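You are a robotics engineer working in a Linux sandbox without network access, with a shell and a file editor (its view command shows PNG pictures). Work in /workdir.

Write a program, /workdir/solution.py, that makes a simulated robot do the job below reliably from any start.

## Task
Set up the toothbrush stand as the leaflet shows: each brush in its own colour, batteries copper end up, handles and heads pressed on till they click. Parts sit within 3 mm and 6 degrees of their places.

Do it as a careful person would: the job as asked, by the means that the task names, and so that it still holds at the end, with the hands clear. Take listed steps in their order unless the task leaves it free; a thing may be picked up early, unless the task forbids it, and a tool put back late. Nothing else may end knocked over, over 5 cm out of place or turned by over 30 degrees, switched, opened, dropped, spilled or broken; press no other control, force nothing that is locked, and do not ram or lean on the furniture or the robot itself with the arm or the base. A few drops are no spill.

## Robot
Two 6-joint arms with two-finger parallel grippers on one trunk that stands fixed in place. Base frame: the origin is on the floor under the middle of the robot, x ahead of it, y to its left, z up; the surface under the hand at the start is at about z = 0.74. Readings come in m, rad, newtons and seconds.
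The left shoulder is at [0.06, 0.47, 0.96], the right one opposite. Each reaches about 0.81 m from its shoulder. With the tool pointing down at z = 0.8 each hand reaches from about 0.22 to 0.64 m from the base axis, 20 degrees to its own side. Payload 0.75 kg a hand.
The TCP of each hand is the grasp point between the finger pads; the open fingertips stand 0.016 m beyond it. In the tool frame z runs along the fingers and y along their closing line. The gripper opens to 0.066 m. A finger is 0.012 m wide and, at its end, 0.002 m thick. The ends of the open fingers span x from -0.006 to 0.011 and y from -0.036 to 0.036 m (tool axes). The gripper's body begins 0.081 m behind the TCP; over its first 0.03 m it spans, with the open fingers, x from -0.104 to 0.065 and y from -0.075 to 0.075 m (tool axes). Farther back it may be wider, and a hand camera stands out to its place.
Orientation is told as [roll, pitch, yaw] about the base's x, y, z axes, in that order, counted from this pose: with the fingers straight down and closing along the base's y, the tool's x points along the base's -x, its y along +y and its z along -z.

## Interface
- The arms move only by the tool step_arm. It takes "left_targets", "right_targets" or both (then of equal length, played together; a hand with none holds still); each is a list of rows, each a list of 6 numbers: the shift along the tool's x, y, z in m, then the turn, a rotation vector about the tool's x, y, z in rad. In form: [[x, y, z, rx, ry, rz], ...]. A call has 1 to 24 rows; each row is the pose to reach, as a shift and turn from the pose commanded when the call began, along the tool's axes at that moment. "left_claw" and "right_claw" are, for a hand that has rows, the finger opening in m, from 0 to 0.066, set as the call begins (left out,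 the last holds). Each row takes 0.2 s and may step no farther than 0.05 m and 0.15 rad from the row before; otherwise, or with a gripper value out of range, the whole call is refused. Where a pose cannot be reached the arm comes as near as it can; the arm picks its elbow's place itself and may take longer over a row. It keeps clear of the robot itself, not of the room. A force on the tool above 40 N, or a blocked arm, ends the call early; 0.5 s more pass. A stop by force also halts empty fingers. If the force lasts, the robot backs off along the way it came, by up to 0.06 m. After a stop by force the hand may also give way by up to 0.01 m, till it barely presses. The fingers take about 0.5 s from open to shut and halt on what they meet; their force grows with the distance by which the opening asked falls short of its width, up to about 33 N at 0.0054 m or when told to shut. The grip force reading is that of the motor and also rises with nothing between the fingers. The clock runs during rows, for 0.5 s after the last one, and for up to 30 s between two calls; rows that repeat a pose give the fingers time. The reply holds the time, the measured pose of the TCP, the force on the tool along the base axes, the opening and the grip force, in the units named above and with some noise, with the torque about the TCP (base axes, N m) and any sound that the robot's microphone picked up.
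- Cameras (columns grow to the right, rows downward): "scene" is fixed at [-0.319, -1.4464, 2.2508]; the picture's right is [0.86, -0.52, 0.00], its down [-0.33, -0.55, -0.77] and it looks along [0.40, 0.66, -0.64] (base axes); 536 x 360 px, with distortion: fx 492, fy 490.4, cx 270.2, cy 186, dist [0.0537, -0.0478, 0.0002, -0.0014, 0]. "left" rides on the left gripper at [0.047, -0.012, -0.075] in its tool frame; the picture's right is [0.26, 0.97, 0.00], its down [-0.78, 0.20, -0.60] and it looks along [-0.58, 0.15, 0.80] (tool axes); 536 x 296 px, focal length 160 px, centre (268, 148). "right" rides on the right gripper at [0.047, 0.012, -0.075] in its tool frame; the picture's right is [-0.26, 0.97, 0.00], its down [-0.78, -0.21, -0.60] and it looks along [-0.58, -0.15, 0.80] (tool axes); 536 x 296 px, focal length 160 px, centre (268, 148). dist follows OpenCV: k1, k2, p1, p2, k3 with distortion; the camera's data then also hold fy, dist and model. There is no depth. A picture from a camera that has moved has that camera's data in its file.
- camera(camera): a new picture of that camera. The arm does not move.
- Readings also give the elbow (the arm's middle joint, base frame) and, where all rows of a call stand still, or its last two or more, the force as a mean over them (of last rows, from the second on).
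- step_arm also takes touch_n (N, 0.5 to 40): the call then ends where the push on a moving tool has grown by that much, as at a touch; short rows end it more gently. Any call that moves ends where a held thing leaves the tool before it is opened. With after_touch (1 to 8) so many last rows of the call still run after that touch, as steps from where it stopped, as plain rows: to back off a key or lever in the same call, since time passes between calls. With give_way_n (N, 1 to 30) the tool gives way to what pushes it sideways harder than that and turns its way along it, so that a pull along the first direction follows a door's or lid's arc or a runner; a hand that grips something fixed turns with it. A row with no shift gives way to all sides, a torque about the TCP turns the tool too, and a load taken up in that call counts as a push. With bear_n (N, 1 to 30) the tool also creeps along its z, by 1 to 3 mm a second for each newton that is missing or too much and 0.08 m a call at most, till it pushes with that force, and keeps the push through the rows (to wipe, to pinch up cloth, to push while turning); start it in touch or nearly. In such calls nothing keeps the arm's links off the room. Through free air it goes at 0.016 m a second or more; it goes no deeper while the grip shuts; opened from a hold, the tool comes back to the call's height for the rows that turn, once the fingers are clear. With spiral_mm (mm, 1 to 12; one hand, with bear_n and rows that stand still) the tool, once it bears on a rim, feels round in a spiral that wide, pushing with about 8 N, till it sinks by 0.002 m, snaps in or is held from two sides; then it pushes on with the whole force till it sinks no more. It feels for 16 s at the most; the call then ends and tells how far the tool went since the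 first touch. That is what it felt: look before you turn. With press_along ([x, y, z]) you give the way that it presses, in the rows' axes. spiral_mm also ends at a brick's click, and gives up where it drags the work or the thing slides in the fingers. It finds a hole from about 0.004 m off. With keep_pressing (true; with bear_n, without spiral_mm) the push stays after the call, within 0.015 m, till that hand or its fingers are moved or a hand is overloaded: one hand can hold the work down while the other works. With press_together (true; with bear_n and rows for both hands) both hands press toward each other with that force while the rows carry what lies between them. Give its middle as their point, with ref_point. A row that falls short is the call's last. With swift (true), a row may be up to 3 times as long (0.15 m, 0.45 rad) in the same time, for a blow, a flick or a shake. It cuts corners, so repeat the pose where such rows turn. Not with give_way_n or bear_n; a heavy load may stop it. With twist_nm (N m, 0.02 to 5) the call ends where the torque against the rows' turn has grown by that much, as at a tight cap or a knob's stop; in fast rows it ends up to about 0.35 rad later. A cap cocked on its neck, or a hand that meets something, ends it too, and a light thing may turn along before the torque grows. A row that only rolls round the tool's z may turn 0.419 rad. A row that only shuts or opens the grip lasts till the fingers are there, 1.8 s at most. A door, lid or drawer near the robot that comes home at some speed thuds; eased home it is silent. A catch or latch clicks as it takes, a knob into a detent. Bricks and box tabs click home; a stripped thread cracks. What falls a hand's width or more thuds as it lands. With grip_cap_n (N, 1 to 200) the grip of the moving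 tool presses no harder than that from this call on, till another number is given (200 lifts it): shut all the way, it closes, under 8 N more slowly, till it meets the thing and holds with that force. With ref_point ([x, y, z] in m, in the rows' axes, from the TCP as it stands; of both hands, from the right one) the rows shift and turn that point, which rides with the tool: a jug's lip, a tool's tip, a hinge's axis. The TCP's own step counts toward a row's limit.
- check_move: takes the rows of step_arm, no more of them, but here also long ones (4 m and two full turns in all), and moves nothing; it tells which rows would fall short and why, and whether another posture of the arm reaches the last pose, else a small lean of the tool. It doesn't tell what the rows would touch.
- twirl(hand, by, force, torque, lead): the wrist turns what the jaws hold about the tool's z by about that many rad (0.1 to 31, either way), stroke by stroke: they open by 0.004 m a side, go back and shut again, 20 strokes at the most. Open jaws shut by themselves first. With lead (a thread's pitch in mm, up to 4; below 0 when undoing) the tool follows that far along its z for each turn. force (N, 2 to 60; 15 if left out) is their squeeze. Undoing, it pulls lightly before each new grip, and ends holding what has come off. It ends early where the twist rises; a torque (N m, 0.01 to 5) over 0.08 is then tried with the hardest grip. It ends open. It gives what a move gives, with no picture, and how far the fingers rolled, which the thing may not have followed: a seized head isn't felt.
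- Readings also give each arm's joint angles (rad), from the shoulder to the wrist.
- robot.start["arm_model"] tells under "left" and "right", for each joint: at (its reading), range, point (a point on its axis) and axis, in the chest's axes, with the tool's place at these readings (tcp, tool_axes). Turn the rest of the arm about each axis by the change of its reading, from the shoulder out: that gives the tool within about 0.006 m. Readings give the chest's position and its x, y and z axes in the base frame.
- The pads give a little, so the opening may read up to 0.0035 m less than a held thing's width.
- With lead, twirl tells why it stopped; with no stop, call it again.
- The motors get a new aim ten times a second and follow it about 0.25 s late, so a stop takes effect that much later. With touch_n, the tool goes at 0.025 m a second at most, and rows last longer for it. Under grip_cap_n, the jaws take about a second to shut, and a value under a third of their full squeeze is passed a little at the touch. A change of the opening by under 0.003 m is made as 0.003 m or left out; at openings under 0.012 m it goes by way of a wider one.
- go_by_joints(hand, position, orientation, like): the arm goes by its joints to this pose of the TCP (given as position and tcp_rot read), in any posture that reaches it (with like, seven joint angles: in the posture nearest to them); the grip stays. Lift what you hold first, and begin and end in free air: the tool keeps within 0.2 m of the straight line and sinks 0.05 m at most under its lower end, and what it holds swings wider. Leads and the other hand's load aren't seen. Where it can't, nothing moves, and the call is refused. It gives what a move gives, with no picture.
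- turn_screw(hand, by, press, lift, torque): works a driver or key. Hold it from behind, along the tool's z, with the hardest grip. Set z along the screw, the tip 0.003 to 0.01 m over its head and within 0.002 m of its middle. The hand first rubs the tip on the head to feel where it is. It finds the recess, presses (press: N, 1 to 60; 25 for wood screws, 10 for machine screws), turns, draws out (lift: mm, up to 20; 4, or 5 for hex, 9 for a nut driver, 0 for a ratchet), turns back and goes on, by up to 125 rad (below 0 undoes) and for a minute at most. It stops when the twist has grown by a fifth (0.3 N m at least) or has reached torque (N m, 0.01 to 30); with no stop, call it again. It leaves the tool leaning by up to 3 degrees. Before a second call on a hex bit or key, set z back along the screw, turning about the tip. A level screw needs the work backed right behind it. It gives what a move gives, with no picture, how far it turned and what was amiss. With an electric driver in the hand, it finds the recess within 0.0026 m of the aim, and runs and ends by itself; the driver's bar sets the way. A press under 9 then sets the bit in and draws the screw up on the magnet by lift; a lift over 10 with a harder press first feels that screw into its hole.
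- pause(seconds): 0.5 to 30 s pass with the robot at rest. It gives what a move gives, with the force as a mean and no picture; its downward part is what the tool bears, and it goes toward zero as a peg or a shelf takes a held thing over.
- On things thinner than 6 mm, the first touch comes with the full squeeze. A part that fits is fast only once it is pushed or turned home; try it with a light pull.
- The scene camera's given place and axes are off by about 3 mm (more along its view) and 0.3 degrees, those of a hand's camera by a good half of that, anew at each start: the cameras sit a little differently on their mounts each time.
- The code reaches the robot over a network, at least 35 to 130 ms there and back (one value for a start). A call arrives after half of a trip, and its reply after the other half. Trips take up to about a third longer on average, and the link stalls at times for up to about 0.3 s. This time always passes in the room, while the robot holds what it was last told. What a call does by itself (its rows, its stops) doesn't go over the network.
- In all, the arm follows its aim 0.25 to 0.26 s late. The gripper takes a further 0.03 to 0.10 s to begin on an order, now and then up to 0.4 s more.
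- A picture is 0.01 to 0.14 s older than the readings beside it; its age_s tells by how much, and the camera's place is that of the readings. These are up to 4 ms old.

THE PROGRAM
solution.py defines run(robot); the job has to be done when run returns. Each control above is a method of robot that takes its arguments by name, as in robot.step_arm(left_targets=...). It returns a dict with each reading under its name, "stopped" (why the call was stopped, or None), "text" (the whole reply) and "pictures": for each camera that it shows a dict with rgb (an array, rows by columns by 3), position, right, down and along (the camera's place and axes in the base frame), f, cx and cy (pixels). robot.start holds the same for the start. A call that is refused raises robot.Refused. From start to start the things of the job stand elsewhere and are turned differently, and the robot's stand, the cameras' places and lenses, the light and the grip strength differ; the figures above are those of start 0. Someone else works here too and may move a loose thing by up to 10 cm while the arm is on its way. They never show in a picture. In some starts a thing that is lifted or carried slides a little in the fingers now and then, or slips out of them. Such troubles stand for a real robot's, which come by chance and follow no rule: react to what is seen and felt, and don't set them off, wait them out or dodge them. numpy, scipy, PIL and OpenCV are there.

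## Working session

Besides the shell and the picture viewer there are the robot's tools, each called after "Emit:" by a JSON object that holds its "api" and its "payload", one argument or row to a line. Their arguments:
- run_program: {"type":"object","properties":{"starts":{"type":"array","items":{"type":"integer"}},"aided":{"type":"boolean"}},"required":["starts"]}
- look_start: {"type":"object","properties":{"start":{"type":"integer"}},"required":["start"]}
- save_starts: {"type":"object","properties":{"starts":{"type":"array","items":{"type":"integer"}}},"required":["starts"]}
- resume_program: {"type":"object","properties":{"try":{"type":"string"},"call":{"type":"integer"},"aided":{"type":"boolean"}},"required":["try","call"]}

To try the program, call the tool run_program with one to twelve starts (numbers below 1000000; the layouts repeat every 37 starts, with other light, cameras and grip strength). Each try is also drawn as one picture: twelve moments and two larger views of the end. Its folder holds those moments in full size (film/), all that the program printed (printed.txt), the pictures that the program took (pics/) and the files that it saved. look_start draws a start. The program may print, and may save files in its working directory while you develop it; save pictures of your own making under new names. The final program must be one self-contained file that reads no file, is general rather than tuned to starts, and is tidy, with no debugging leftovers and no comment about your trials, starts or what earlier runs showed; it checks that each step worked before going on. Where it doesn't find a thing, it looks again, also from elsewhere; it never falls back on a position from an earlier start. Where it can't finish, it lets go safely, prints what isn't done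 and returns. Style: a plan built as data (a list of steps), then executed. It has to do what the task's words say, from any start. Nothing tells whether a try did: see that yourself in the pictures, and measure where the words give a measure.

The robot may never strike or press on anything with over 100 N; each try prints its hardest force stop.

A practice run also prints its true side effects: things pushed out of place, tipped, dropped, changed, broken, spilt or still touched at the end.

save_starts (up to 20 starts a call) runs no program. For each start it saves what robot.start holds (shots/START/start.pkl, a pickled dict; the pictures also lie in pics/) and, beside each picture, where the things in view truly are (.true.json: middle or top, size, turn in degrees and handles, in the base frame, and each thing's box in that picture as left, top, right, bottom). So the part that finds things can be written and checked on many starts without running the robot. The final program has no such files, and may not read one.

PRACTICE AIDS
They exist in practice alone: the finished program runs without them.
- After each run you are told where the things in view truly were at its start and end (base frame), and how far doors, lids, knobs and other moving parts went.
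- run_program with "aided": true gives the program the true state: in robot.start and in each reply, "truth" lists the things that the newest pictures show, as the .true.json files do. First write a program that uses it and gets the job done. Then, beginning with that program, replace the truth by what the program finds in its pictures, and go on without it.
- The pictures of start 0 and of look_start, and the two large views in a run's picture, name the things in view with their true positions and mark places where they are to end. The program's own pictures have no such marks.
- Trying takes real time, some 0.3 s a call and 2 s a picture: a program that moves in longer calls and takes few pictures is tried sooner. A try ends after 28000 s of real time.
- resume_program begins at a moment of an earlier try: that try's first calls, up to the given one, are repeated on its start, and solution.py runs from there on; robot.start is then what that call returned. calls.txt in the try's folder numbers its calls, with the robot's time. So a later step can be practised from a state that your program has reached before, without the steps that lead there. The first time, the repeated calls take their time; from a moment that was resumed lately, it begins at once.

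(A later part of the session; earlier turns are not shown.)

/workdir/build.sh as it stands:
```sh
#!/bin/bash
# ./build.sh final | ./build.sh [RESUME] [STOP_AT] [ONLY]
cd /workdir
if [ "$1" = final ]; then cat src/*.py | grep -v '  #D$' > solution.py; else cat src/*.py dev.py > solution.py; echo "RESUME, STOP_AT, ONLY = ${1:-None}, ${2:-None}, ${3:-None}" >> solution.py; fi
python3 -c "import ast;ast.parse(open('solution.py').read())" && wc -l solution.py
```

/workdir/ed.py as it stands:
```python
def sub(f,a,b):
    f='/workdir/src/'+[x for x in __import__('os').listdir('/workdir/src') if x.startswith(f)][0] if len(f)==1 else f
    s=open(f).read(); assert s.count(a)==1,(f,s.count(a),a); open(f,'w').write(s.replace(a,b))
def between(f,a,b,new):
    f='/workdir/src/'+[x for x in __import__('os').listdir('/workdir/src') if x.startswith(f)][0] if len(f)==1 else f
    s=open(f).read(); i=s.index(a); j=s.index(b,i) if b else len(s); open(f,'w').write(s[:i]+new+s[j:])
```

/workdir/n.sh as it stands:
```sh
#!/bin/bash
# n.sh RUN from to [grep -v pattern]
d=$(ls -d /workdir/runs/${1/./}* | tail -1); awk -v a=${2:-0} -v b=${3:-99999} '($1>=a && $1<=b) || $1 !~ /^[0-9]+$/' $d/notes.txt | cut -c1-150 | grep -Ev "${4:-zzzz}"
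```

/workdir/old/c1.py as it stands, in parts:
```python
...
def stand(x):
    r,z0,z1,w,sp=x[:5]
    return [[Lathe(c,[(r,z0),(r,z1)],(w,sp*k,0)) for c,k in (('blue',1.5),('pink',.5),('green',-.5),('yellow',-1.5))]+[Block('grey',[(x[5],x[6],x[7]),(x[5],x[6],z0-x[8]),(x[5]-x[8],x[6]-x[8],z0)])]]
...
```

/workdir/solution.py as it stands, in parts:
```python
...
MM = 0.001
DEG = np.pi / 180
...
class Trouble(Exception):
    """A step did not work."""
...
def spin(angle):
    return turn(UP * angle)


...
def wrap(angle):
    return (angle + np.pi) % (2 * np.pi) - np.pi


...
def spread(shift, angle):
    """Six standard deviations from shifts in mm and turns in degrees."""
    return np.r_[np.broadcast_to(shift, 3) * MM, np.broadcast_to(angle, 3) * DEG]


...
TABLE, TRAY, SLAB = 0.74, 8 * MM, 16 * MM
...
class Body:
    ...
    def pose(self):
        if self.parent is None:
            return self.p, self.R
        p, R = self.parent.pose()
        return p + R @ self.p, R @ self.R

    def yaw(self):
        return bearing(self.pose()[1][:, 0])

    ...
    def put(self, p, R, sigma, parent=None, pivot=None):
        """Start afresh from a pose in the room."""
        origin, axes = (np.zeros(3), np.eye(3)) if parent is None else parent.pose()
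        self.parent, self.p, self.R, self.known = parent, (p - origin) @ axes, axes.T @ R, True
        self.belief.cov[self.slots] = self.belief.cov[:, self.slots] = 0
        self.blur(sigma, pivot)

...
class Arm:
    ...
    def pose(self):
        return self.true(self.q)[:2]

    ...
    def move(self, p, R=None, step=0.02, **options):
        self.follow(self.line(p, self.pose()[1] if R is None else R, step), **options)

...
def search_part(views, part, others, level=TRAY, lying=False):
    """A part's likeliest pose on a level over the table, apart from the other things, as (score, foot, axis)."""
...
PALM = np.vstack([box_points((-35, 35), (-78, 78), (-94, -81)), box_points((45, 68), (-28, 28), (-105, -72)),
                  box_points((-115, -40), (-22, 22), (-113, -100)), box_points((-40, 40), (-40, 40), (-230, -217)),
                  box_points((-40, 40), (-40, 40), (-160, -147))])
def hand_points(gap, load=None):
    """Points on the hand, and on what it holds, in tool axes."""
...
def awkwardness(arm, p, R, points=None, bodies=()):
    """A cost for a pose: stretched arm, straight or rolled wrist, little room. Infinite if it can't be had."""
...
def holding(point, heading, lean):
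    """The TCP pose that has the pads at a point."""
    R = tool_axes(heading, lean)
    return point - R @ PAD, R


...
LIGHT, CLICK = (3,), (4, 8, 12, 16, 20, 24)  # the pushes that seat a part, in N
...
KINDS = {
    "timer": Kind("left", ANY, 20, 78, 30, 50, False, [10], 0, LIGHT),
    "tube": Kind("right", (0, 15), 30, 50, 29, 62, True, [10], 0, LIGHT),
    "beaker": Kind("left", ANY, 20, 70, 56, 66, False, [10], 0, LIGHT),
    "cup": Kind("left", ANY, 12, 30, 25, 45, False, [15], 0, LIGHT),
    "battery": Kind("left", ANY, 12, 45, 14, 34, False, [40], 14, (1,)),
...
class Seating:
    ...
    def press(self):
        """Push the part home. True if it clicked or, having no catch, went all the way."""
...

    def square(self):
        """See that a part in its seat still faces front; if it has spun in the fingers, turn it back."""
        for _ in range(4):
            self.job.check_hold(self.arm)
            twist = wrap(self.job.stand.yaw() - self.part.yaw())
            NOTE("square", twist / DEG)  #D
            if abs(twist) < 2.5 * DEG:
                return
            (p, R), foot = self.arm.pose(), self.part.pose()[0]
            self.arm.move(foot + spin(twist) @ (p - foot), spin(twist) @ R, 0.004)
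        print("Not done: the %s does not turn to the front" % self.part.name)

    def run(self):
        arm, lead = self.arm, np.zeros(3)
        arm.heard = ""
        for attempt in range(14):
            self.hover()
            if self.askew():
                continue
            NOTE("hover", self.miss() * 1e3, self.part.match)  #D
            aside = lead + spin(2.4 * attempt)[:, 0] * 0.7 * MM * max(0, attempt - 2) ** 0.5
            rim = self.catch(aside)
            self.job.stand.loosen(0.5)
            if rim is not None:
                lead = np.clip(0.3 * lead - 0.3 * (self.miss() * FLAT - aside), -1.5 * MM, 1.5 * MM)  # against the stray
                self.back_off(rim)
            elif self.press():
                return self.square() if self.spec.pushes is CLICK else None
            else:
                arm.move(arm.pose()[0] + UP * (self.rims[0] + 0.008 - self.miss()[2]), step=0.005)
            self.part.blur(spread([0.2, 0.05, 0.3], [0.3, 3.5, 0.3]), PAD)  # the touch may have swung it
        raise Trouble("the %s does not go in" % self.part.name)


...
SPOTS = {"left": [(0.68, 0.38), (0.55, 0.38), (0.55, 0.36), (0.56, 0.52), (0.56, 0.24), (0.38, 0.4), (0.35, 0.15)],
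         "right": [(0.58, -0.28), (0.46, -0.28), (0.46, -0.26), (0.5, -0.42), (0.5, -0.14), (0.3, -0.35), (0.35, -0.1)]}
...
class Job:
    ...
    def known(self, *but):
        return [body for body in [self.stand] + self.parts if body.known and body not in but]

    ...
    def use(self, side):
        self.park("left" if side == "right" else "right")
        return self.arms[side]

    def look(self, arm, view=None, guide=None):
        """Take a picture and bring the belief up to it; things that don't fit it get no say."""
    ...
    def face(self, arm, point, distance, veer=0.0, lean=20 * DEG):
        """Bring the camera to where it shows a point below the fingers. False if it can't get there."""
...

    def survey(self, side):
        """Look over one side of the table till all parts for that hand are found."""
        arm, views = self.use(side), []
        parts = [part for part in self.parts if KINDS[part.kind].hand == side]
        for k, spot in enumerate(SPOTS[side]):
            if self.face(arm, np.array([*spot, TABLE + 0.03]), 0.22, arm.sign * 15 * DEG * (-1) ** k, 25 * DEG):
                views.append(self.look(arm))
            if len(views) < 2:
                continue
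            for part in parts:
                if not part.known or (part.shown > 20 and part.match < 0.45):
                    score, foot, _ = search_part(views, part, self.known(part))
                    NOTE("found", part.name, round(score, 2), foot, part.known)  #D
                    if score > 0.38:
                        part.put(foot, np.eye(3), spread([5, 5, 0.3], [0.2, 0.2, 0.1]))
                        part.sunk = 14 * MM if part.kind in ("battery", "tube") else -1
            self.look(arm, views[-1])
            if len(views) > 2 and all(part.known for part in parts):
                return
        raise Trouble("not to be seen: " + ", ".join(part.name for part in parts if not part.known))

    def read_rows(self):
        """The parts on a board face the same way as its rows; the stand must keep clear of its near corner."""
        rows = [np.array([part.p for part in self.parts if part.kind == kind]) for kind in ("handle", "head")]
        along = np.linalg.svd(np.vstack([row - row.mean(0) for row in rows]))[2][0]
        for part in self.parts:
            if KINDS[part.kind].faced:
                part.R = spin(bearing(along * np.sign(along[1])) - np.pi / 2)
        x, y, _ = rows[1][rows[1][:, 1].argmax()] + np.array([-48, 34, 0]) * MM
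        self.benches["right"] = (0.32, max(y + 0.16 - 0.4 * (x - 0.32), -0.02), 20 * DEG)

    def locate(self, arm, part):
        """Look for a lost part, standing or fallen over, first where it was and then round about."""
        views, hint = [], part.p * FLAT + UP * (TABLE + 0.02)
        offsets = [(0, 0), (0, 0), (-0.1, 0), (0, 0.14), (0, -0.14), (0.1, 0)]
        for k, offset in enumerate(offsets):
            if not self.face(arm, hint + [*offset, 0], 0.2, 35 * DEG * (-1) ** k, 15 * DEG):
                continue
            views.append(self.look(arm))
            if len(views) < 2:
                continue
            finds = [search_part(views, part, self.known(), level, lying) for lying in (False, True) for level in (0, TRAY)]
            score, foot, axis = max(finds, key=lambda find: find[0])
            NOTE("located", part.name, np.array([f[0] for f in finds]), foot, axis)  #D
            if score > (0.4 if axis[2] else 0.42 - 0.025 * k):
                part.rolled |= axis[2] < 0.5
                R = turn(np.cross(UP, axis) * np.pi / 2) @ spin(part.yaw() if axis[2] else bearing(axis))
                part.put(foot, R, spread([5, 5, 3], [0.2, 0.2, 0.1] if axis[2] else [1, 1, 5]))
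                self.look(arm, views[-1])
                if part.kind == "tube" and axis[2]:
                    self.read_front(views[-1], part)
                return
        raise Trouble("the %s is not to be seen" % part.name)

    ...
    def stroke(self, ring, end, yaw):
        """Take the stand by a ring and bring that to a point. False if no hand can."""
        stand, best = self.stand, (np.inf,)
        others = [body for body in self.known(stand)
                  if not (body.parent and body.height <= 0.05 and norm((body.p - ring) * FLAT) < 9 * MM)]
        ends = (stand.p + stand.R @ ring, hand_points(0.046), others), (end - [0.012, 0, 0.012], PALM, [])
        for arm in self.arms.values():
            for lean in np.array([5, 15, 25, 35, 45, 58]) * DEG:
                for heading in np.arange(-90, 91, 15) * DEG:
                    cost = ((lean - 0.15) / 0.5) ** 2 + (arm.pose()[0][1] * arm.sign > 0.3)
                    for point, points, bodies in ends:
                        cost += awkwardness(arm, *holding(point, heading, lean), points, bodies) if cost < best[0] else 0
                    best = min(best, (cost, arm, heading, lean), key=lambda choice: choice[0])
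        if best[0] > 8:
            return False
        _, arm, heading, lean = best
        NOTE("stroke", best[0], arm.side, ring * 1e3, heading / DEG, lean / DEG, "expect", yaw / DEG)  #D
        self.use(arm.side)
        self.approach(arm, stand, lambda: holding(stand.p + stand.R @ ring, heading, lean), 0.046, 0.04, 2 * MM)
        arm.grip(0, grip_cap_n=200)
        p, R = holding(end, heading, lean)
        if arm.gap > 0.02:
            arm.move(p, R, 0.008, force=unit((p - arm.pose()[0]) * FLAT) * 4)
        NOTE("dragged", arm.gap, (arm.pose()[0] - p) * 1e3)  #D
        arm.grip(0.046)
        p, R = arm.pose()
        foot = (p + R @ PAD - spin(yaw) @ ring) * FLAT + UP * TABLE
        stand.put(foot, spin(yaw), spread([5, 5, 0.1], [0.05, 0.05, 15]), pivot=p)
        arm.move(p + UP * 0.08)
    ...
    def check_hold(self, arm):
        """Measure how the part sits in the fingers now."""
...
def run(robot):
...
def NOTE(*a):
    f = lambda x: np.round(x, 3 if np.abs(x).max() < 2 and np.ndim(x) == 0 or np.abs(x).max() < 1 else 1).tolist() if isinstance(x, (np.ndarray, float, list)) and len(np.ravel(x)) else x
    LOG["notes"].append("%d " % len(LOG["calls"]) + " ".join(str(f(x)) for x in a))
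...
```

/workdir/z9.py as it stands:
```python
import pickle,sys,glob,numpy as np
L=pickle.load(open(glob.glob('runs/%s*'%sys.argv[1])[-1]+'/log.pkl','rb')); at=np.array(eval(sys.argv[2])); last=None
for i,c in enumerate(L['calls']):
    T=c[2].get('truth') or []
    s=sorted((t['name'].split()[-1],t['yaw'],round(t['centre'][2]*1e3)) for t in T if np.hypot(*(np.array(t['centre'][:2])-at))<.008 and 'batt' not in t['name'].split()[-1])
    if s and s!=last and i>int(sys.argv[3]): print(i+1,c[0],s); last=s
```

Emit:
{"api": "resume_program", "payload": {
  "try": "031_start90",
  "call": 475,
  "aided": true
}}

```text
start 90: the program ran to its end; ended at 819 s after 67 calls; force stops 0; side effects: none; picture: runs/032_start90/film.png
truly, at the start (base frame, m): toothbrush stand middle [0.585, 0.02, 0.755], turned -96.0 degrees; sand timer middle [0.729, 0.338, 0.79], turned -81.0 degrees; mint toothpaste tube middle [0.64, -0.28, 0.81], turned -90.0 degrees; rinsing beaker middle [0.712, 0.451, 0.788], turned -81.0 degrees; battery cup middle [0.616, 0.349, 0.769], turned -81.0 degrees; toothbrush battery middle [0.508, 0.462, 0.773], turned -81.0 degrees; battery cup middle [0.597, 0.475, 0.769], turned -81.0 degrees; toothbrush battery middle [0.518, 0.399, 0.773], turned -81.0 degrees; battery cup middle [0.626, 0.286, 0.769], turned -81.0 degrees; toothbrush battery middle [0.527, 0.335, 0.773], turned -81.0 degrees; battery cup middle [0.606, 0.412, 0.769], turned -81.0 degrees; toothbrush battery middle [0.537, 0.272, 0.773], turned -81.0 degrees; brush handle middle [0.535, -0.248, 0.8], turned -90.0 degrees; brush head middle [0.428, -0.376, 0.785], turned -90.0 degrees; brush handle middle [0.535, -0.376, 0.8], turned -90.0 degrees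; brush head middle [0.428, -0.312, 0.785], turned -90.0 degrees
truly, at the end (base frame, m): toothbrush stand middle [0.327, -0.014, 0.755], turned -75.0 degrees; sand timer middle [0.334, 0.081, 0.798], turned -36.0 degrees; mint toothpaste tube middle [0.357, -0.001, 0.818], turned -76.0 degrees; rinsing beaker middle [0.377, -0.091, 0.796], turned -96.0 degrees; battery cup middle [0.265, 0.072, 0.777], turned -51.0 degrees; toothbrush battery middle [0.264, 0.072, 0.785], turned -95.0 degrees; battery cup middle [0.282, 0.008, 0.777], turned -96.0 degrees; battery cup middle [0.298, -0.055, 0.777], turned -80.0 degrees; toothbrush battery middle [0.298, -0.054, 0.785], turned -114.0 degrees; battery cup middle [0.314, -0.117, 0.777], turned -101.0 degrees; toothbrush battery middle [0.314, -0.117, 0.785], turned -69.0 degrees; brush handle middle [0.265, 0.072, 0.842], turned -76.0 degrees; brush head middle [0.263, 0.071, 0.913], turned -76.0 degrees; brush handle middle [0.282, 0.008, 0.842], turned -86.0 degrees; brush head middle [0.427, -0.311, 0.785], turned -90.0 degrees; brush handle middle [0.298, -0.055, 0.842], turned -76.0 degrees
```

```bash
cd /workdir && ./n.sh 032 0 9999 'snap |expect| over |approach miss|gap|slip'; python3 z9.py 032 "(0.314,-0.117)" 490;  python3 z9.py 032 "(0.265,0.071)" 520
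```

```text
475 == fit handle yellow
475 grip yellow handle [0.32, 0.0, 0.0, 0.0]
490 front yellow handle 0.847 0.0
490 held [2.4, -1.0, 50.2] 0.312 0.7
492 front yellow handle 0.831 -1.0
492 held [2.4, -1.2, 50.0] 0.04 0.547
496 front yellow handle 0.836 -1.0
496 held [2.4, -1.3, 49.9] -0.126 0.514
496 hover [0.3, -0.2, 23.1] 0.514
497 down [0.6, 0.9, 13.6] [0.0, 0.0, 0.0]
498 down [0.4, 0.6, 1.5] [0.0, 0.0, 0.0]
500 push 4 [0.435, 0.727, 0.671] [-1.2, -3.8, 13.9] 
501 push 8 [0.39, 0.718, 0.716] [-2.1, -5.5, 16.6] 
502 HEARD snap
502 push 12 [0.701, -0.185, -0.341] [-5.7, -8.0, 19.1] snap
504 TEXT twisted
505 front yellow handle 0.853 1.0
505 held [1.8, -1.3, 49.8] -1.108 0.524
505 square -15.4
507 front yellow handle 0.855 0.0
507 held [2.5, -1.2, 49.9] -0.142 0.517
507 square 0.197
509 placed yellow handle [-37.8, -97.0, 48.0] 0.517
509 == fit head blue
509 grip blue head [9.1, 0.0, 0.0, 15.0]
523 front blue head 0.635 2.0
523 held [8.4, 0.2, 20.5] 14.8 0.9
526 front blue head 0.691 2.0
526 held [8.3, 0.2, 20.7] 14.7 0.908
530 front blue head 0.694 -1.0
530 held [8.3, 0.1, 20.8] 14.6 0.813
530 hover [-1.0, 1.8, 23.6] 0.813
531 down [0.9, 2.1, 13.0] [0.0, 0.0, 0.0]
533 push 4 [1.5, 3.1, 4.8] [-0.1, 0.2, 12.2] 
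534 HEARD snap
534 push 8 [0.7, 1.9, 0.3] [4.1, 14.2, 20.9] snap
536 TEXT twisted
537 front blue head 0.791 -1.0
537 held [8.3, 0.1, 20.7] 14.8 0.788
537 square -15.4
539 front blue head 0.71 1.0
539 held [8.4, 0.1, 20.7] 15.0 0.804
539 square -0.197
541 placed blue head [-37.6, 97.7, 133.5] 0.804
541 == fit head pink
541 real 100.9 cpu 10.6
492 camera [('cup', -99.0, 777)]
498 step_arm [('cup', -99.0, 778)]
499 step_arm [('cup', -100.0, 778)]
500 step_arm [('cup', -100.0, 777)]
503 step_arm [('cup', -101.0, 778)]
504 step_arm [('cup', -85.0, 778)]
506 step_arm [('cup', -101.0, 779)]
508 step_arm [('cup', -101.0, 777)]
522 step_arm [('cup', -50.0, 777), ('handle', -75.0, 842)]
527 step_arm [('cup', -50.0, 777), ('handle', -75.0, 842), ('head', -76.0, 945)]
528 step_arm [('cup', -50.0, 777), ('handle', -75.0, 842), ('head', -76.0, 938)]
529 step_arm [('cup', -50.0, 777), ('handle', -75.0, 842), ('head', -76.0, 935)]
531 step_arm [('cup', -50.0, 777), ('handle', -75.0, 842), ('head', -76.0, 925)]
532 step_arm [('cup', -51.0, 778), ('handle', -75.0, 842), ('head', -76.0, 918)]
533 step_arm [('cup', -51.0, 777), ('handle', -75.0, 842), ('head', -76.0, 916)]
534 step_arm [('cup', -51.0, 777), ('handle', -75.0, 842), ('head', -76.0, 912)]
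536 step_arm [('cup', -36.0, 778), ('handle', -61.0, 842), ('head', -61.0, 913)]
538 step_arm [('cup', -51.0, 778), ('handle', -76.0, 842), ('head', -76.0, 913)]
540 step_arm [('cup', -51.0, 777), ('handle', -76.0, 842), ('head', -76.0, 913)]
```

```bash
cd /workdir && cat > e2.py <<'EOF'
from ed import *
between('h','    def square(self):','    def run(self):\n        arm, lead','''    def square(self):
        """Before the click, see that the part still faces front; if it has spun in the fingers, turn it back."""
        for _ in range(4):
            self.job.check_hold(self.arm)
            twist = wrap(self.job.stand.yaw() - self.part.yaw())
            NOTE("square", twist / DEG)  #D
            if abs(twist) < 2.5 * DEG:
                return True
            (p, R), foot = self.arm.pose(), self.part.pose()[0]
            self.arm.move(foot + spin(twist) @ (p - foot), spin(twist) @ R, 0.004)
        return False

''')
sub('h','''            elif self.press():
                return self.square() if self.spec.pushes is CLICK else None
''','''            elif (self.spec.pushes is not CLICK or self.square()) and self.press():
                return
''')
# drag
sub('h','''        ends = (stand.p + stand.R @ ring, hand_points(0.046), others), (end - [0.012, 0, 0.012], PALM, [])
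''','''        veer = yaw - stand.yaw()
        ends = (stand.p + stand.R @ ring, 0, hand_points(0.046), others), (end - [0.012, 0, 0.012], veer, PALM, [])
''')
sub('h','''                    for point, points, bodies in ends:
                        cost += awkwardness(arm, *holding(point, heading, lean), points, bodies) if cost < best[0] else 0
''','''                    for point, turned, points, bodies in ends:
                        if cost < best[0]:
                            cost += awkwardness(arm, *holding(point, heading + turned, lean), points, bodies)
''')
sub('h','p, R = holding(end, heading, lean)','p, R = holding(end, heading + veer, lean)')
sub('h','''"""Take the stand by a ring and bring that to a point. False if no hand can."""''','''"""Take the stand by a ring and bring that to a point, the hand turning with it. False if no hand can."""''')
# refresh
between('h','    def survey(self','    def read_rows(','''    def search(self, views, parts, doubt):
        """Search views for those parts that are unknown or that fitted the last view worse than `doubt`."""
        for part in parts:
            if not part.known or (part.shown > 20 and part.match < doubt):
                score, foot, _ = search_part(views, part, self.known(part), part.p[2] - TABLE if part.known else TRAY)
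                NOTE("found", part.name, round(score, 2), foot, part.known)  #D
                if score > 0.38:
                    part.put(foot, spin(part.yaw()), spread([5, 5, 0.3], [0.2, 0.2, 0.1]))
                    part.sunk = 14 * MM if part.kind in ("battery", "tube") else -1
        self.look(views[-1].arm, views[-1])

    def survey(self, side):
        """Look over one side of the table till all parts for that hand are found."""
        arm, views = self.use(side), []
        parts = [part for part in self.parts if KINDS[part.kind].hand == side]
        for k, spot in enumerate(SPOTS[side]):
            if self.face(arm, np.array([*spot, TABLE + 0.03]), 0.22, arm.sign * 15 * DEG * (-1) ** k, 25 * DEG):
                views.append(self.look(arm))
            if len(views) > 1:
                self.search(views, parts, 0.45)
            if len(views) > 2 and all(part.known for part in parts):
                return
        raise Trouble("not to be seen: " + ", ".join(part.name for part in parts if not part.known))

''')
sub('h','''                self.look(arm, views[-1])
                if part.kind == "tube" and axis[2]:''','''                self.search(views, [other for other in self.known(part, self.stand) if other.parent is None], 0.2)
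                if part.kind == "tube" and axis[2]:''')
sub('h','''first where it was and then round about."""''','''where it was and round about, and for any that moved with it."""''')
EOF
python3 e2.py; sed -i 's/^for d in sorted(glob.glob(.runs\/02\[2-9\]_\*.)+glob.glob(.runs\/031_\*.)):/import sys\nfor d in sorted(glob.glob("runs\/%s*"%sys.argv[1])):/' z10.py; sed -i '3,8d' z10.py; sed -i '/^for d in sorted(glob.glob(.runs\/02\[2-5\]/,$d' z10.py; python3 z10.py 031; ./build.sh; rm -rf old/src_033; cp -r src old/src_033; awk 'length>125' solution.py | wc -l
```

```text
('left', 'left', -97.5) 3 pred -4.6 slope 0.52 err mean 2.2 sd 0.5
('left', 'left', -32.5) 11 pred -18.8 slope 0.50 err mean 9.2 sd 7.0
('left', 'left', 32.5) 18 pred 16.2 slope 0.58 err mean -6.4 sd 6.9
('left', 'left', 97.5) 2 pred 3.4 slope 0.67 err mean -1.1 sd 3.1
('right', 'left', -32.5) 1 pred 11.2 slope 0.62 err mean -4.3 sd 0.0
('right', 'left', 32.5) 7 pred 15.7 slope 0.29 err mean -11.0 sd 3.7
('right', 'left', 97.5) 9 pred 11.7 slope 0.51 err mean -5.2 sd 4.2
('right', 'right', -97.5) 8 pred 7.8 slope 0.65 err mean -2.6 sd 1.5
('right', 'right', -32.5) 1 pred 11.7 slope 0.99 err mean -0.1 sd 0.0
1701 solution.py
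9
```

Emit:
{"api": "run_program", "payload": {
  "starts": [89,92,93,94,95,96,97,98,99,112],
  "aided": true
}}

```text
start 89: the program ran to its end; ended at 959 s after 622 calls; force stops 0; side effects: none; picture: runs/033_start89/film.png
truly, at the start (base frame, m): toothbrush stand middle [0.549, 0.032, 0.755], turned -96.0 degrees; sand timer middle [0.775, 0.352, 0.79], turned -81.0 degrees; mint toothpaste tube middle [0.64, -0.28, 0.81], turned -90.0 degrees; rinsing beaker middle [0.756, 0.465, 0.788], turned -81.0 degrees; battery cup middle [0.662, 0.362, 0.769], turned -81.0 degrees; toothbrush battery middle [0.552, 0.474, 0.773], turned -81.0 degrees; battery cup middle [0.641, 0.488, 0.769], turned -81.0 degrees; toothbrush battery middle [0.563, 0.41, 0.773], turned -81.0 degrees; battery cup middle [0.672, 0.299, 0.769], turned -81.0 degrees; toothbrush battery middle [0.573, 0.347, 0.773], turned -81.0 degrees; battery cup middle [0.651, 0.425, 0.769], turned -81.0 degrees; toothbrush battery middle [0.583, 0.284, 0.773], turned -81.0 degrees; brush handle middle [0.535, -0.248, 0.8], turned -90.0 degrees; brush head middle [0.428, -0.376, 0.785], turned -90.0 degrees; brush handle middle [0.535, -0.376, 0.8], turned -90.0 degrees; brush head middle [0.428, -0.312, 0.785], turned -90.0 degrees
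truly, at the end (base frame, m): toothbrush stand middle [0.315, -0.02, 0.755], turned -74.0 degrees; sand timer middle [0.321, 0.076, 0.798], turned -19.0 degrees; mint toothpaste tube middle [0.344, -0.005, 0.818], turned -74.0 degrees; rinsing beaker middle [0.368, -0.095, 0.796], turned -80.0 degrees; battery cup middle [0.306, -0.124, 0.777], turned -94.0 degrees; brush handle middle [0.252, 0.064, 0.842], turned -74.0 degrees; brush head middle [0.251, 0.063, 0.913], turned -74.0 degrees; brush handle middle [0.27, 0.001, 0.842], turned -74.0 degrees; brush head middle [0.268, 0.001, 0.913], turned -74.0 degrees; brush handle middle [0.288, -0.061, 0.842], turned -74.0 degrees; brush head middle [0.286, -0.061, 0.913], turned -75.0 degrees; brush handle middle [0.306, -0.124, 0.842], turned -74.0 degrees; brush head middle [0.305, -0.124, 0.913], turned -74.0 degrees; brush board middle [0.539, -0.279, 0.752], turned -90.0 degrees

start 92: the program ran to its end; ended at 992 s after 616 calls; force stops 0; side effects: none; picture: runs/033_start92/film.png
truly, at the start (base frame, m): toothbrush stand middle [0.55, 0.041, 0.755], turned -104.0 degrees; sand timer middle [0.726, 0.334, 0.79], turned -84.0 degrees; mint toothpaste tube middle [0.64, -0.28, 0.81], turned -90.0 degrees; rinsing beaker middle [0.714, 0.448, 0.788], turned -84.0 degrees; battery cup middle [0.613, 0.351, 0.769], turned -84.0 degrees; battery cup middle [0.601, 0.478, 0.769], turned -84.0 degrees; battery cup middle [0.62, 0.287, 0.769], turned -84.0 degrees; toothbrush battery middle [0.524, 0.342, 0.773], turned -84.0 degrees; battery cup middle [0.607, 0.414, 0.769], turned -84.0 degrees; toothbrush battery middle [0.53, 0.278, 0.773], turned -84.0 degrees; brush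 handle middle [0.535, -0.248, 0.8], turned -90.0 degrees; brush head middle [0.428, -0.376, 0.785], turned -90.0 degrees; brush handle middle [0.535, -0.376, 0.8], turned -90.0 degrees; brush head middle [0.428, -0.312, 0.785], turned -90.0 degrees; brush handle middle [0.535, -0.184, 0.8], turned -90.0 degrees; brush head middle [0.428, -0.248, 0.785], turned -90.0 degrees
truly, at the end (base frame, m): toothbrush stand middle [0.322, -0.017, 0.755], turned -75.0 degrees; sand timer middle [0.33, 0.078, 0.798], turned -39.0 degrees; mint toothpaste tube middle [0.352, -0.004, 0.818], turned -75.0 degrees; rinsing beaker middle [0.372, -0.094, 0.796], turned -84.0 degrees; battery cup middle [0.26, 0.067, 0.777], turned -56.0 degrees; battery cup middle [0.293, -0.059, 0.777], turned -83.0 degrees; battery cup middle [0.309, -0.121, 0.777], turned -115.0 degrees; brush handle middle [0.26, 0.067, 0.842], turned -75.0 degrees; brush head middle [0.258, 0.067, 0.913], turned -77.0 degrees; brush handle middle [0.277, 0.005, 0.842], turned -76.0 degrees; brush head middle [0.275, 0.005, 0.913], turned -75.0 degrees; brush handle middle [0.293, -0.059, 0.842], turned -75.0 degrees; brush head middle [0.291, -0.059, 0.913], turned -73.0 degrees; brush handle middle [0.309, -0.121, 0.842], turned -76.0 degrees; brush head middle [0.307, -0.122, 0.913], turned -75.0 degrees; brush board middle [0.54, -0.279, 0.752], turned -90.0 degrees

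start 93: the program ran to its end; ended at 971 s after 608 calls; force stops 0; side effects: none; picture: runs/033_start93/film.png
truly, at the start (base frame, m): toothbrush stand middle [0.601, 0.03, 0.755], turned -88.0 degrees; sand timer middle [0.709, 0.347, 0.79], turned -87.0 degrees; mint toothpaste tube middle [0.64, -0.28, 0.81], turned -90.0 degrees; rinsing beaker middle [0.703, 0.461, 0.788], turned -87.0 degrees; battery cup middle [0.598, 0.369, 0.769], turned -87.0 degrees; toothbrush battery middle [0.501, 0.492, 0.773], turned -87.0 degrees; toothbrush battery middle [0.505, 0.428, 0.773], turned -87.0 degrees; battery cup middle [0.601, 0.305, 0.769], turned -87.0 degrees; toothbrush battery middle [0.508, 0.364, 0.773], turned -87.0 degrees; toothbrush battery middle [0.511, 0.3, 0.773], turned -87.0 degrees; brush handle middle [0.535, -0.248, 0.8], turned -90.0 degrees; brush head middle [0.428, -0.376, 0.785], turned -90.0 degrees; brush handle middle [0.535, -0.376, 0.8], turned -90.0 degrees; brush head middle [0.428, -0.312, 0.785], turned -90.0 degrees; brush handle middle [0.535, -0.184, 0.8], turned -90.0 degrees; brush head middle [0.428, -0.248, 0.785], turned -90.0 degrees
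truly, at the end (base frame, m): toothbrush stand middle [0.323, -0.016, 0.755], turned -74.0 degrees; sand timer middle [0.328, 0.079, 0.798], turned -59.0 degrees; mint toothpaste tube middle [0.352, -0.002, 0.818], turned -73.0 degrees; rinsing beaker middle [0.375, -0.092, 0.796], turned -100.0 degrees; battery cup middle [0.259, 0.068, 0.777], turned -59.0 degrees; battery cup middle [0.313, -0.119, 0.777], turned -78.0 degrees; brush handle middle [0.259, 0.068, 0.842], turned -71.0 degrees; brush head middle [0.257, 0.067, 0.913], turned -73.0 degrees; brush handle middle [0.277, 0.005, 0.842], turned -71.0 degrees; brush head middle [0.275, 0.004, 0.913], turned -74.0 degrees; brush handle middle [0.295, -0.057, 0.842], turned -73.0 degrees; brush head middle [0.293, -0.058, 0.913], turned -73.0 degrees; brush handle middle [0.313, -0.119, 0.842], turned -76.0 degrees; brush head middle [0.311, -0.12, 0.913], turned -73.0 degrees; brush board middle [0.538, -0.281, 0.752], turned -90.0 degrees; battery board middle [0.616, 0.402, 0.75], turned -87.0 degrees

start 94: the program ran to its end; ended at 234 s after 111 calls; force stops 0; side effects: none; picture: runs/033_start94/film.png
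truly, at the start (base frame, m): toothbrush stand middle [0.555, 0.054, 0.755], turned -83.0 degrees; sand timer middle [0.741, 0.385, 0.79], turned -75.0 degrees; mint toothpaste tube middle [0.631, -0.271, 0.81], turned -91.0 degrees; rinsing beaker middle [0.712, 0.497, 0.788], turned -75.0 degrees; battery cup middle [0.628, 0.385, 0.769], turned -75.0 degrees; toothbrush battery middle [0.508, 0.486, 0.773], turned -75.0 degrees; battery cup middle [0.595, 0.509, 0.769], turned -75.0 degrees; toothbrush battery middle [0.524, 0.424, 0.773], turned -75.0 degrees; battery cup middle [0.644, 0.323, 0.769], turned -75.0 degrees; toothbrush battery middle [0.541, 0.362, 0.773], turned -75.0 degrees; battery cup middle [0.611, 0.447, 0.769], turned -75.0 degrees; toothbrush battery middle [0.557, 0.3, 0.773], turned -75.0 degrees; brush handle middle [0.527, -0.236, 0.8], turned -91.0 degrees; brush head middle [0.417, -0.362, 0.785], turned -91.0 degrees; brush handle middle [0.524, -0.364, 0.8], turned -91.0 degrees; brush head middle [0.419, -0.298, 0.785], turned -91.0 degrees
truly, at the end (base frame, m): toothbrush stand middle [0.555, 0.054, 0.755], turned -83.0 degrees; sand timer middle [0.741, 0.385, 0.79], turned -75.0 degrees; mint toothpaste tube middle [0.631, -0.271, 0.81], turned -91.0 degrees; rinsing beaker middle [0.712, 0.497, 0.788], turned -75.0 degrees; battery cup middle [0.628, 0.385, 0.769], turned -75.0 degrees; toothbrush battery middle [0.508, 0.486, 0.773], turned -75.0 degrees; battery cup middle [0.595, 0.509, 0.769], turned -75.0 degrees; toothbrush battery middle [0.524, 0.424, 0.773], turned -75.0 degrees; battery cup middle [0.644, 0.323, 0.769], turned -75.0 degrees; toothbrush battery middle [0.541, 0.362, 0.773], turned -75.0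 degrees; battery cup middle [0.611, 0.447, 0.769], turned -75.0 degrees; toothbrush battery middle [0.557, 0.3, 0.773], turned -75.0 degrees; brush handle middle [0.527, -0.236, 0.8], turned -91.0 degrees; brush handle middle [0.524, -0.364, 0.8], turned -91.0 degrees; brush head middle [0.419, -0.298, 0.785], turned -91.0 degrees; brush head middle [0.42, -0.234, 0.785], turned -91.0 degrees
Trouble in survey left - not to be seen: battery
Trouble in survey left - not to be seen: battery
Trouble in survey left - not to be seen: battery
Trouble in survey left - not to be seen: battery
Trouble in survey left - not to be seen: battery
Trouble in survey left - not to be seen: battery
Not done: survey left; drag left; fit beaker; fit timer; fit tube; fit cup yellow; fit cup green; fit cup pink; fit cup blue; fit battery yellow; fit battery green; fit battery pink; fit battery blue; drag right; fit handle blue; fit handle pink; fit handle green; fit handle yellow; fit head blue; fit head pink; fit head green; fit head yellow; park right; park left

start 95: the program ran to its end; ended at 952 s after 623 calls; force stops 0; side effects: none; picture: runs/033_start95/film.png
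truly, at the start (base frame, m): toothbrush stand middle [0.584, 0.054, 0.755], turned -95.0 degrees; sand timer middle [0.752, 0.339, 0.79], turned -87.0 degrees; mint toothpaste tube middle [0.63, -0.277, 0.81], turned -93.0 degrees; rinsing beaker middle [0.745, 0.454, 0.788], turned -87.0 degrees; battery cup middle [0.64, 0.361, 0.769], turned -87.0 degrees; toothbrush battery middle [0.543, 0.483, 0.773], turned -87.0 degrees; battery cup middle [0.633, 0.488, 0.769], turned -87.0 degrees; toothbrush battery middle [0.547, 0.419, 0.773], turned -87.0 degrees; battery cup middle [0.644, 0.297, 0.769], turned -87.0 degrees; toothbrush battery middle [0.551, 0.356, 0.773], turned -87.0 degrees; battery cup middle [0.637, 0.424, 0.769], turned -87.0 degrees; toothbrush battery middle [0.554, 0.292, 0.773], turned -87.0 degrees; brush handle middle [0.527, -0.238, 0.8], turned -93.0 degrees; brush head middle [0.413, -0.36, 0.785], turned -93.0 degrees; brush handle middle [0.519, -0.366, 0.8], turned -93.0 degrees; brush head middle [0.417, -0.296, 0.785], turned -93.0 degrees
truly, at the end (base frame, m): toothbrush stand middle [0.321, 0.0, 0.755], turned -76.0 degrees; sand timer middle [0.329, 0.094, 0.798], turned -30.0 degrees; mint toothpaste tube middle [0.35, 0.013, 0.818], turned -75.0 degrees; rinsing beaker middle [0.371, -0.078, 0.796], turned -86.0 degrees; battery cup middle [0.308, -0.104, 0.777], turned -106.0 degrees; brush handle middle [0.259, 0.085, 0.842], turned -77.0 degrees; brush head middle [0.257, 0.085, 0.913], turned -77.0 degrees; brush handle middle [0.276, 0.022, 0.842], turned -77.0 degrees; brush head middle [0.274, 0.022, 0.913], turned -76.0 degrees; brush handle middle [0.292, -0.041, 0.842], turned -75.0 degrees; brush head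 middle [0.29, -0.041, 0.913], turned -75.0 degrees; brush handle middle [0.308, -0.104, 0.842], turned -76.0 degrees; brush head middle [0.306, -0.104, 0.913], turned -76.0 degrees; brush board middle [0.529, -0.271, 0.752], turned -94.0 degrees; battery board middle [0.658, 0.393, 0.75], turned -87.0 degrees

start 96: the program ran to its end; ended at 981 s after 620 calls; force stops 0; side effects: none; picture: runs/033_start96/film.png
truly, at the start (base frame, m): toothbrush stand middle [0.534, 0.068, 0.755], turned -94.0 degrees; sand timer middle [0.759, 0.366, 0.79], turned -80.0 degrees; mint toothpaste tube middle [0.64, -0.28, 0.81], turned -90.0 degrees; rinsing beaker middle [0.739, 0.479, 0.788], turned -80.0 degrees; battery cup middle [0.646, 0.374, 0.769], turned -80.0 degrees; toothbrush battery middle [0.535, 0.483, 0.773], turned -80.0 degrees; battery cup middle [0.623, 0.499, 0.769], turned -80.0 degrees; toothbrush battery middle [0.546, 0.42, 0.773], turned -80.0 degrees; battery cup middle [0.658, 0.311, 0.769], turned -80.0 degrees; toothbrush battery middle [0.558, 0.357, 0.773], turned -80.0 degrees; battery cup middle [0.635, 0.436, 0.769], turned -80.0 degrees; toothbrush battery middle [0.569, 0.294, 0.773], turned -80.0 degrees; brush handle middle [0.535, -0.248, 0.8], turned -90.0 degrees; brush head middle [0.428, -0.376, 0.785], turned -90.0 degrees; brush handle middle [0.535, -0.376, 0.8], turned -90.0 degrees; brush head middle [0.428, -0.312, 0.785], turned -90.0 degrees
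truly, at the end (base frame, m): toothbrush stand middle [0.316, -0.011, 0.755], turned -70.0 degrees; sand timer middle [0.315, 0.084, 0.798], turned -31.0 degrees; mint toothpaste tube middle [0.344, 0.005, 0.818], turned -69.0 degrees; rinsing beaker middle [0.375, -0.082, 0.796], turned -72.0 degrees; battery cup middle [0.247, 0.067, 0.777], turned -46.0 degrees; battery cup middle [0.315, -0.115, 0.777], turned -88.0 degrees; brush handle middle [0.247, 0.067, 0.842], turned -68.0 degrees; brush head middle [0.245, 0.066, 0.913], turned -69.0 degrees; brush handle middle [0.269, 0.007, 0.842], turned -70.0 degrees; brush head middle [0.268, 0.006, 0.913], turned -68.0 degrees; brush handle middle [0.292, -0.054, 0.842], turned -69.0 degrees; brush head middle [0.29, -0.055, 0.913], turned -70.0 degrees; brush handle middle [0.315, -0.115, 0.842], turned -69.0 degrees; brush head middle [0.313, -0.116, 0.913], turned -69.0 degrees; brush board middle [0.539, -0.279, 0.752], turned -90.0 degrees; battery board middle [0.66, 0.409, 0.75], turned -80.0 degrees
Trouble in fit cup blue - the blue cup is not where it was

start 97: the program ran to its end; ended at 952 s after 606 calls; force stops 0; side effects: none; picture: runs/033_start97/film.png
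truly, at the start (base frame, m): toothbrush stand middle [0.567, 0.042, 0.755], turned -75.0 degrees; sand timer middle [0.708, 0.341, 0.79], turned -89.0 degrees; mint toothpaste tube middle [0.64, -0.28, 0.81], turned -90.0 degrees; rinsing beaker middle [0.705, 0.456, 0.788], turned -89.0 degrees; battery cup middle [0.597, 0.367, 0.769], turned -89.0 degrees; toothbrush battery middle [0.504, 0.492, 0.773], turned -89.0 degrees; battery cup middle [0.594, 0.495, 0.769], turned -89.0 degrees; toothbrush battery middle [0.506, 0.428, 0.773], turned -89.0 degrees; battery cup middle [0.599, 0.303, 0.769], turned -89.0 degrees; toothbrush battery middle [0.507, 0.365, 0.773], turned -89.0 degrees; battery cup middle [0.596, 0.431, 0.769], turned -89.0 degrees; toothbrush battery middle [0.509, 0.301, 0.773], turned -89.0 degrees; brush handle middle [0.535, -0.248, 0.8], turned -90.0 degrees; brush head middle [0.428, -0.376, 0.785], turned -90.0 degrees; brush handle middle [0.535, -0.376, 0.8], turned -90.0 degrees; brush head middle [0.428, -0.312, 0.785], turned -90.0 degrees
truly, at the end (base frame, m): toothbrush stand middle [0.319, -0.013, 0.755], turned -74.0 degrees; sand timer middle [0.324, 0.082, 0.798], turned -44.0 degrees; mint toothpaste tube middle [0.348, 0.001, 0.818], turned -74.0 degrees; rinsing beaker middle [0.371, -0.089, 0.796], turned -163.0 degrees; battery cup middle [0.291, -0.054, 0.777], turned -86.0 degrees; battery cup middle [0.309, -0.117, 0.777], turned -104.0 degrees; brush handle middle [0.256, 0.071, 0.842], turned -74.0 degrees; brush head middle [0.254, 0.07, 0.913], turned -74.0 degrees; brush handle middle [0.273, 0.009, 0.842], turned -74.0 degrees; brush head middle [0.271, 0.008, 0.913], turned -73.0 degrees; brush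 handle middle [0.291, -0.054, 0.842], turned -75.0 degrees; brush head middle [0.289, -0.055, 0.913], turned -74.0 degrees; brush handle middle [0.309, -0.117, 0.842], turned -74.0 degrees; brush head middle [0.307, -0.117, 0.913], turned -75.0 degrees; brush board middle [0.538, -0.28, 0.752], turned -90.0 degrees; battery board middle [0.615, 0.399, 0.75], turned -89.0 degrees
Trouble in drag left - the stand is not where it was

start 98: the program ran to its end; ended at 951 s after 584 calls; force stops 0; side effects: none; picture: runs/033_start98/film.png
truly, at the start (base frame, m): toothbrush stand middle [0.554, 0.043, 0.755], turned -73.0 degrees; sand timer middle [0.734, 0.336, 0.79], turned -93.0 degrees; mint toothpaste tube middle [0.626, -0.281, 0.81], turned -92.0 degrees; rinsing beaker middle [0.741, 0.451, 0.788], turned -93.0 degrees; battery cup middle [0.626, 0.37, 0.769], turned -93.0 degrees; toothbrush battery middle [0.544, 0.504, 0.773], turned -93.0 degrees; battery cup middle [0.634, 0.498, 0.769], turned -93.0 degrees; toothbrush battery middle [0.54, 0.44, 0.773], turned -93.0 degrees; battery cup middle [0.622, 0.307, 0.769], turned -93.0 degrees; toothbrush battery middle [0.536, 0.376, 0.773], turned -93.0 degrees; battery cup middle [0.63, 0.434, 0.769], turned -93.0 degrees; toothbrush battery middle [0.532, 0.312, 0.773], turned -93.0 degrees; brush handle middle [0.523, -0.245, 0.8], turned -92.0 degrees; brush head middle [0.411, -0.369, 0.785], turned -92.0 degrees; brush handle middle [0.518, -0.373, 0.8], turned -92.0 degrees; brush head middle [0.413, -0.305, 0.785], turned -92.0 degrees
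truly, at the end (base frame, m): toothbrush stand middle [0.317, -0.003, 0.755], turned -72.0 degrees; sand timer middle [0.319, 0.092, 0.798], turned -61.0 degrees; mint toothpaste tube middle [0.346, 0.012, 0.818], turned -72.0 degrees; rinsing beaker middle [0.372, -0.077, 0.796], turned -91.0 degrees; battery cup middle [0.25, 0.078, 0.777], turned -57.0 degrees; battery cup middle [0.27, 0.016, 0.777], turned -96.0 degrees; battery cup middle [0.29, -0.045, 0.777], turned -72.0 degrees; battery cup middle [0.311, -0.108, 0.777], turned -105.0 degrees; brush handle middle [0.25, 0.077, 0.842], turned -71.0 degrees; brush head middle [0.248, 0.077, 0.913], turned -73.0 degrees; brush handle middle [0.27, 0.016, 0.842], turned -72.0 degrees; brush head middle [0.268, 0.016, 0.913], turned -74.0 degrees; brush handle middle [0.29, -0.045, 0.842], turned -73.0 degrees; brush head middle [0.289, -0.046, 0.913], turned -71.0 degrees; brush handle middle [0.311, -0.108, 0.842], turned -73.0 degrees; brush head middle [0.309, -0.108, 0.913], turned -71.0 degrees

start 99: the program ran to its end; ended at 939 s after 599 calls; force stops 0; side effects: none; picture: runs/033_start99/film.png
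truly, at the start (base frame, m): toothbrush stand middle [0.573, 0.066, 0.755], turned -84.0 degrees; sand timer middle [0.712, 0.369, 0.79], turned -81.0 degrees; mint toothpaste tube middle [0.633, -0.253, 0.81], turned -89.0 degrees; rinsing beaker middle [0.694, 0.482, 0.788], turned -81.0 degrees; battery cup middle [0.599, 0.379, 0.769], turned -81.0 degrees; toothbrush battery middle [0.49, 0.49, 0.773], turned -81.0 degrees; battery cup middle [0.579, 0.505, 0.769], turned -81.0 degrees; toothbrush battery middle [0.5, 0.427, 0.773], turned -81.0 degrees; battery cup middle [0.61, 0.316, 0.769], turned -81.0 degrees; toothbrush battery middle [0.51, 0.364, 0.773], turned -81.0 degrees; battery cup middle [0.589, 0.442, 0.769], turned -81.0 degrees; toothbrush battery middle [0.521, 0.301, 0.773], turned -81.0 degrees; brush handle middle [0.528, -0.222, 0.8], turned -89.0 degrees; brush head middle [0.423, -0.352, 0.785], turned -89.0 degrees; brush handle middle [0.53, -0.35, 0.8], turned -89.0 degrees; brush head middle [0.422, -0.288, 0.785], turned -89.0 degrees
truly, at the end (base frame, m): toothbrush stand middle [0.321, 0.015, 0.755], turned -72.0 degrees; sand timer middle [0.324, 0.111, 0.798], turned -48.0 degrees; mint toothpaste tube middle [0.35, 0.03, 0.818], turned -71.0 degrees; rinsing beaker middle [0.377, -0.059, 0.796], turned -153.0 degrees; battery cup middle [0.295, -0.027, 0.777], turned -73.0 degrees; battery cup middle [0.315, -0.089, 0.777], turned -82.0 degrees; brush handle middle [0.255, 0.096, 0.842], turned -70.0 degrees; brush head middle [0.253, 0.095, 0.913], turned -72.0 degrees; brush handle middle [0.275, 0.035, 0.842], turned -71.0 degrees; brush head middle [0.273, 0.034, 0.913], turned -72.0 degrees; brush handle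 middle [0.296, -0.027, 0.842], turned -70.0 degrees; brush head middle [0.294, -0.028, 0.913], turned -72.0 degrees; brush handle middle [0.315, -0.089, 0.842], turned -59.0 degrees; brush head middle [0.313, -0.089, 0.913], turned -74.0 degrees; brush board middle [0.532, -0.254, 0.752], turned -89.0 degrees; battery board middle [0.613, 0.413, 0.75], turned -81.0 degrees

start 112: the program ran to its end; ended at 980 s after 623 calls; force stops 0; side effects: none; picture: runs/033_start112/film.png
truly, at the start (base frame, m): toothbrush stand middle [0.607, 0.042, 0.755], turned -89.0 degrees; sand timer middle [0.761, 0.383, 0.79], turned -70.0 degrees; mint toothpaste tube middle [0.637, -0.272, 0.81], turned -89.0 degrees; rinsing beaker middle [0.721, 0.491, 0.788], turned -70.0 degrees; battery cup middle [0.648, 0.372, 0.769], turned -70.0 degrees; toothbrush battery middle [0.519, 0.461, 0.773], turned -70.0 degrees; battery cup middle [0.604, 0.492, 0.769], turned -70.0 degrees; toothbrush battery middle [0.541, 0.401, 0.773], turned -70.0 degrees; battery cup middle [0.67, 0.312, 0.769], turned -70.0 degrees; toothbrush battery middle [0.563, 0.341, 0.773], turned -70.0 degrees; battery cup middle [0.626, 0.432, 0.769], turned -70.0 degrees; toothbrush battery middle [0.585, 0.281, 0.773], turned -70.0 degrees; brush handle middle [0.531, -0.242, 0.8], turned -89.0 degrees; brush head middle [0.426, -0.371, 0.785], turned -89.0 degrees; brush handle middle [0.533, -0.37, 0.8], turned -89.0 degrees; brush head middle [0.425, -0.307, 0.785], turned -89.0 degrees
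truly, at the end (base frame, m): toothbrush stand middle [0.329, -0.003, 0.755], turned -71.0 degrees; sand timer middle [0.331, 0.092, 0.798], turned -22.0 degrees; mint toothpaste tube middle [0.358, 0.013, 0.818], turned -72.0 degrees; rinsing beaker middle [0.385, -0.077, 0.796], turned -68.0 degrees; battery cup middle [0.263, 0.077, 0.777], turned -19.0 degrees; battery cup middle [0.304, -0.046, 0.777], turned -69.0 degrees; battery cup middle [0.324, -0.107, 0.777], turned -98.0 degrees; brush handle middle [0.263, 0.077, 0.842], turned -71.0 degrees; brush head middle [0.261, 0.077, 0.913], turned -73.0 degrees; brush handle middle [0.283, 0.016, 0.842], turned -71.0 degrees; brush head middle [0.281, 0.015, 0.913], turned -72.0 degrees; brush handle middle [0.304, -0.046, 0.842], turned -72.0 degrees; brush head middle [0.302, -0.046, 0.913], turned -70.0 degrees; brush handle middle [0.324, -0.107, 0.842], turned -72.0 degrees; brush head middle [0.322, -0.108, 0.913], turned -71.0 degrees; brush board middle [0.537, -0.273, 0.752], turned -89.0 degrees
```

```bash
cd /workdir && python3 j.py 033; python3 z10.py 033; grep -h " square " runs/033*/notes.txt | awk '{printf "%d ", $3}'
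```

```text
033_start112 park left 622 | 19/19 max 2.0mm yaw +0,+0,-1,-1,-2,-1,+1,+0,-1 
   tries drag3 tim2 tub2 drag2 han2 | slips  | fronts 
033_start89 park left 621 | 19/19 max 1.7mm yaw +0,+0,+0,+0,+0,+0,-1,+0,+0 
   tries drag3 tub2 drag2 han2 | slips  | fronts 
033_start92 park left 615 | 19/19 max 1.8mm yaw +0,-1,+0,-1,-2,+0,+2,+0,+0 
   tries drag2 tub4 han2 han2 | slips  | fronts 
033_start93 park left 607 | 19/19 max 1.3mm yaw +3,+3,+1,-2,+1,+0,+1,+1,+1 
   tries drag3 han3 | slips 2.5,0@370 | fronts 0.84,-6@474 0.65,-24@530
033_start94 survey left 110 | NOT DONE 0/19 max 0.0mm yaw  
   tries  | slips  | fronts 
    39 TROUBLE not to be seen: battery
    53 TROUBLE not to be seen: battery
    67 TROUBLE not to be seen: battery
    81 TROUBLE not to be seen: battery
    95 TROUBLE not to be seen: battery
    109 TROUBLE not to be seen: battery
033_start95 park left 622 | 19/19 max 2.1mm yaw -1,-1,+1,+0,-1,+0,+1,+0,+1 
   tries drag3 drag2 han2 hea2 | slips  | fronts 0.82,-8@491
033_start96 park left 619 | 19/19 max 1.6mm yaw +2,+0,+1,+1,+1,+2,+0,+1,+1 
   tries drag3 han3 han2 | slips  | fronts 
    230 TROUBLE the blue cup is not where it was
    255 TEXT arm can: row 2 (row 2: the arm would meet the robot's body; short by 0.003 m and 0.0 rad) right_position: [0.29
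033_start97 park left 605 | 19/19 max 1.3mm yaw +0,+0,-1,+0,+0,+1,+0,-1,+0 
   tries drag4 han2 | slips  | fronts 
    50 TROUBLE the stand is not where it was
033_start98 park left 583 | 19/19 max 1.9mm yaw +1,+0,-1,-1,-1,-2,+1,+1,+0 
   tries drag3 | slips 4.0,-1@106 | fronts 0.80,-16@517
033_start99 park left 598 | 19/19 max 2.0mm yaw +2,+1,+2,+13,+0,+0,+0,-2,+1 handle3:0.5/+13/z+0/t0(age0)
   tries drag3 han2 | slips  | fronts 0.85,6@452 0.35,1@502 0.42,-1@505 0.37,-1@509 0.46,0@511 0.62,-24@586
('left', 'left', -97.5) 3 pred -6.3 slope 0.79 err mean 1.6 sd 0.1
('left', 'left', -32.5) 8 pred -20.3 slope 1.07 err mean -0.8 sd 4.3
('left', 'left', 32.5) 12 pred 18.8 slope 0.99 err mean -0.5 sd 6.3
('left', 'left', 97.5) 2 pred 11.6 slope 0.88 err mean -1.6 sd 0.0
('left', 'right', -32.5) 2 pred -24.4 slope 1.08 err mean -1.9 sd 1.7
('right', 'left', 32.5) 1 pred 16.3 slope 0.71 err mean -4.7 sd 0.0
('right', 'left', 97.5) 7 pred 18.5 slope 0.75 err mean -4.6 sd 1.3
('right', 'right', -97.5) 3 pred 6.3 slope 0.70 err mean -1.9 sd 1.1
('right', 'right', -32.5) 1 pred 11.9 slope 1.01 err mean 0.2 sd 0.0
0 0 0 0 0 0 0 0 0 0 0 0 0 0 0 0 0 0 0 0 1 0 0 0 0 -2 0 0 0 1 0 0 0 0 0 2 0 0 0 0 0 0 0 0 0 -1 0 0 0 0 -1 0 0 -1 0 0 0 0 0 0 0 0 1 0 1 0 0 0 0 0 0 0 22 1 
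```

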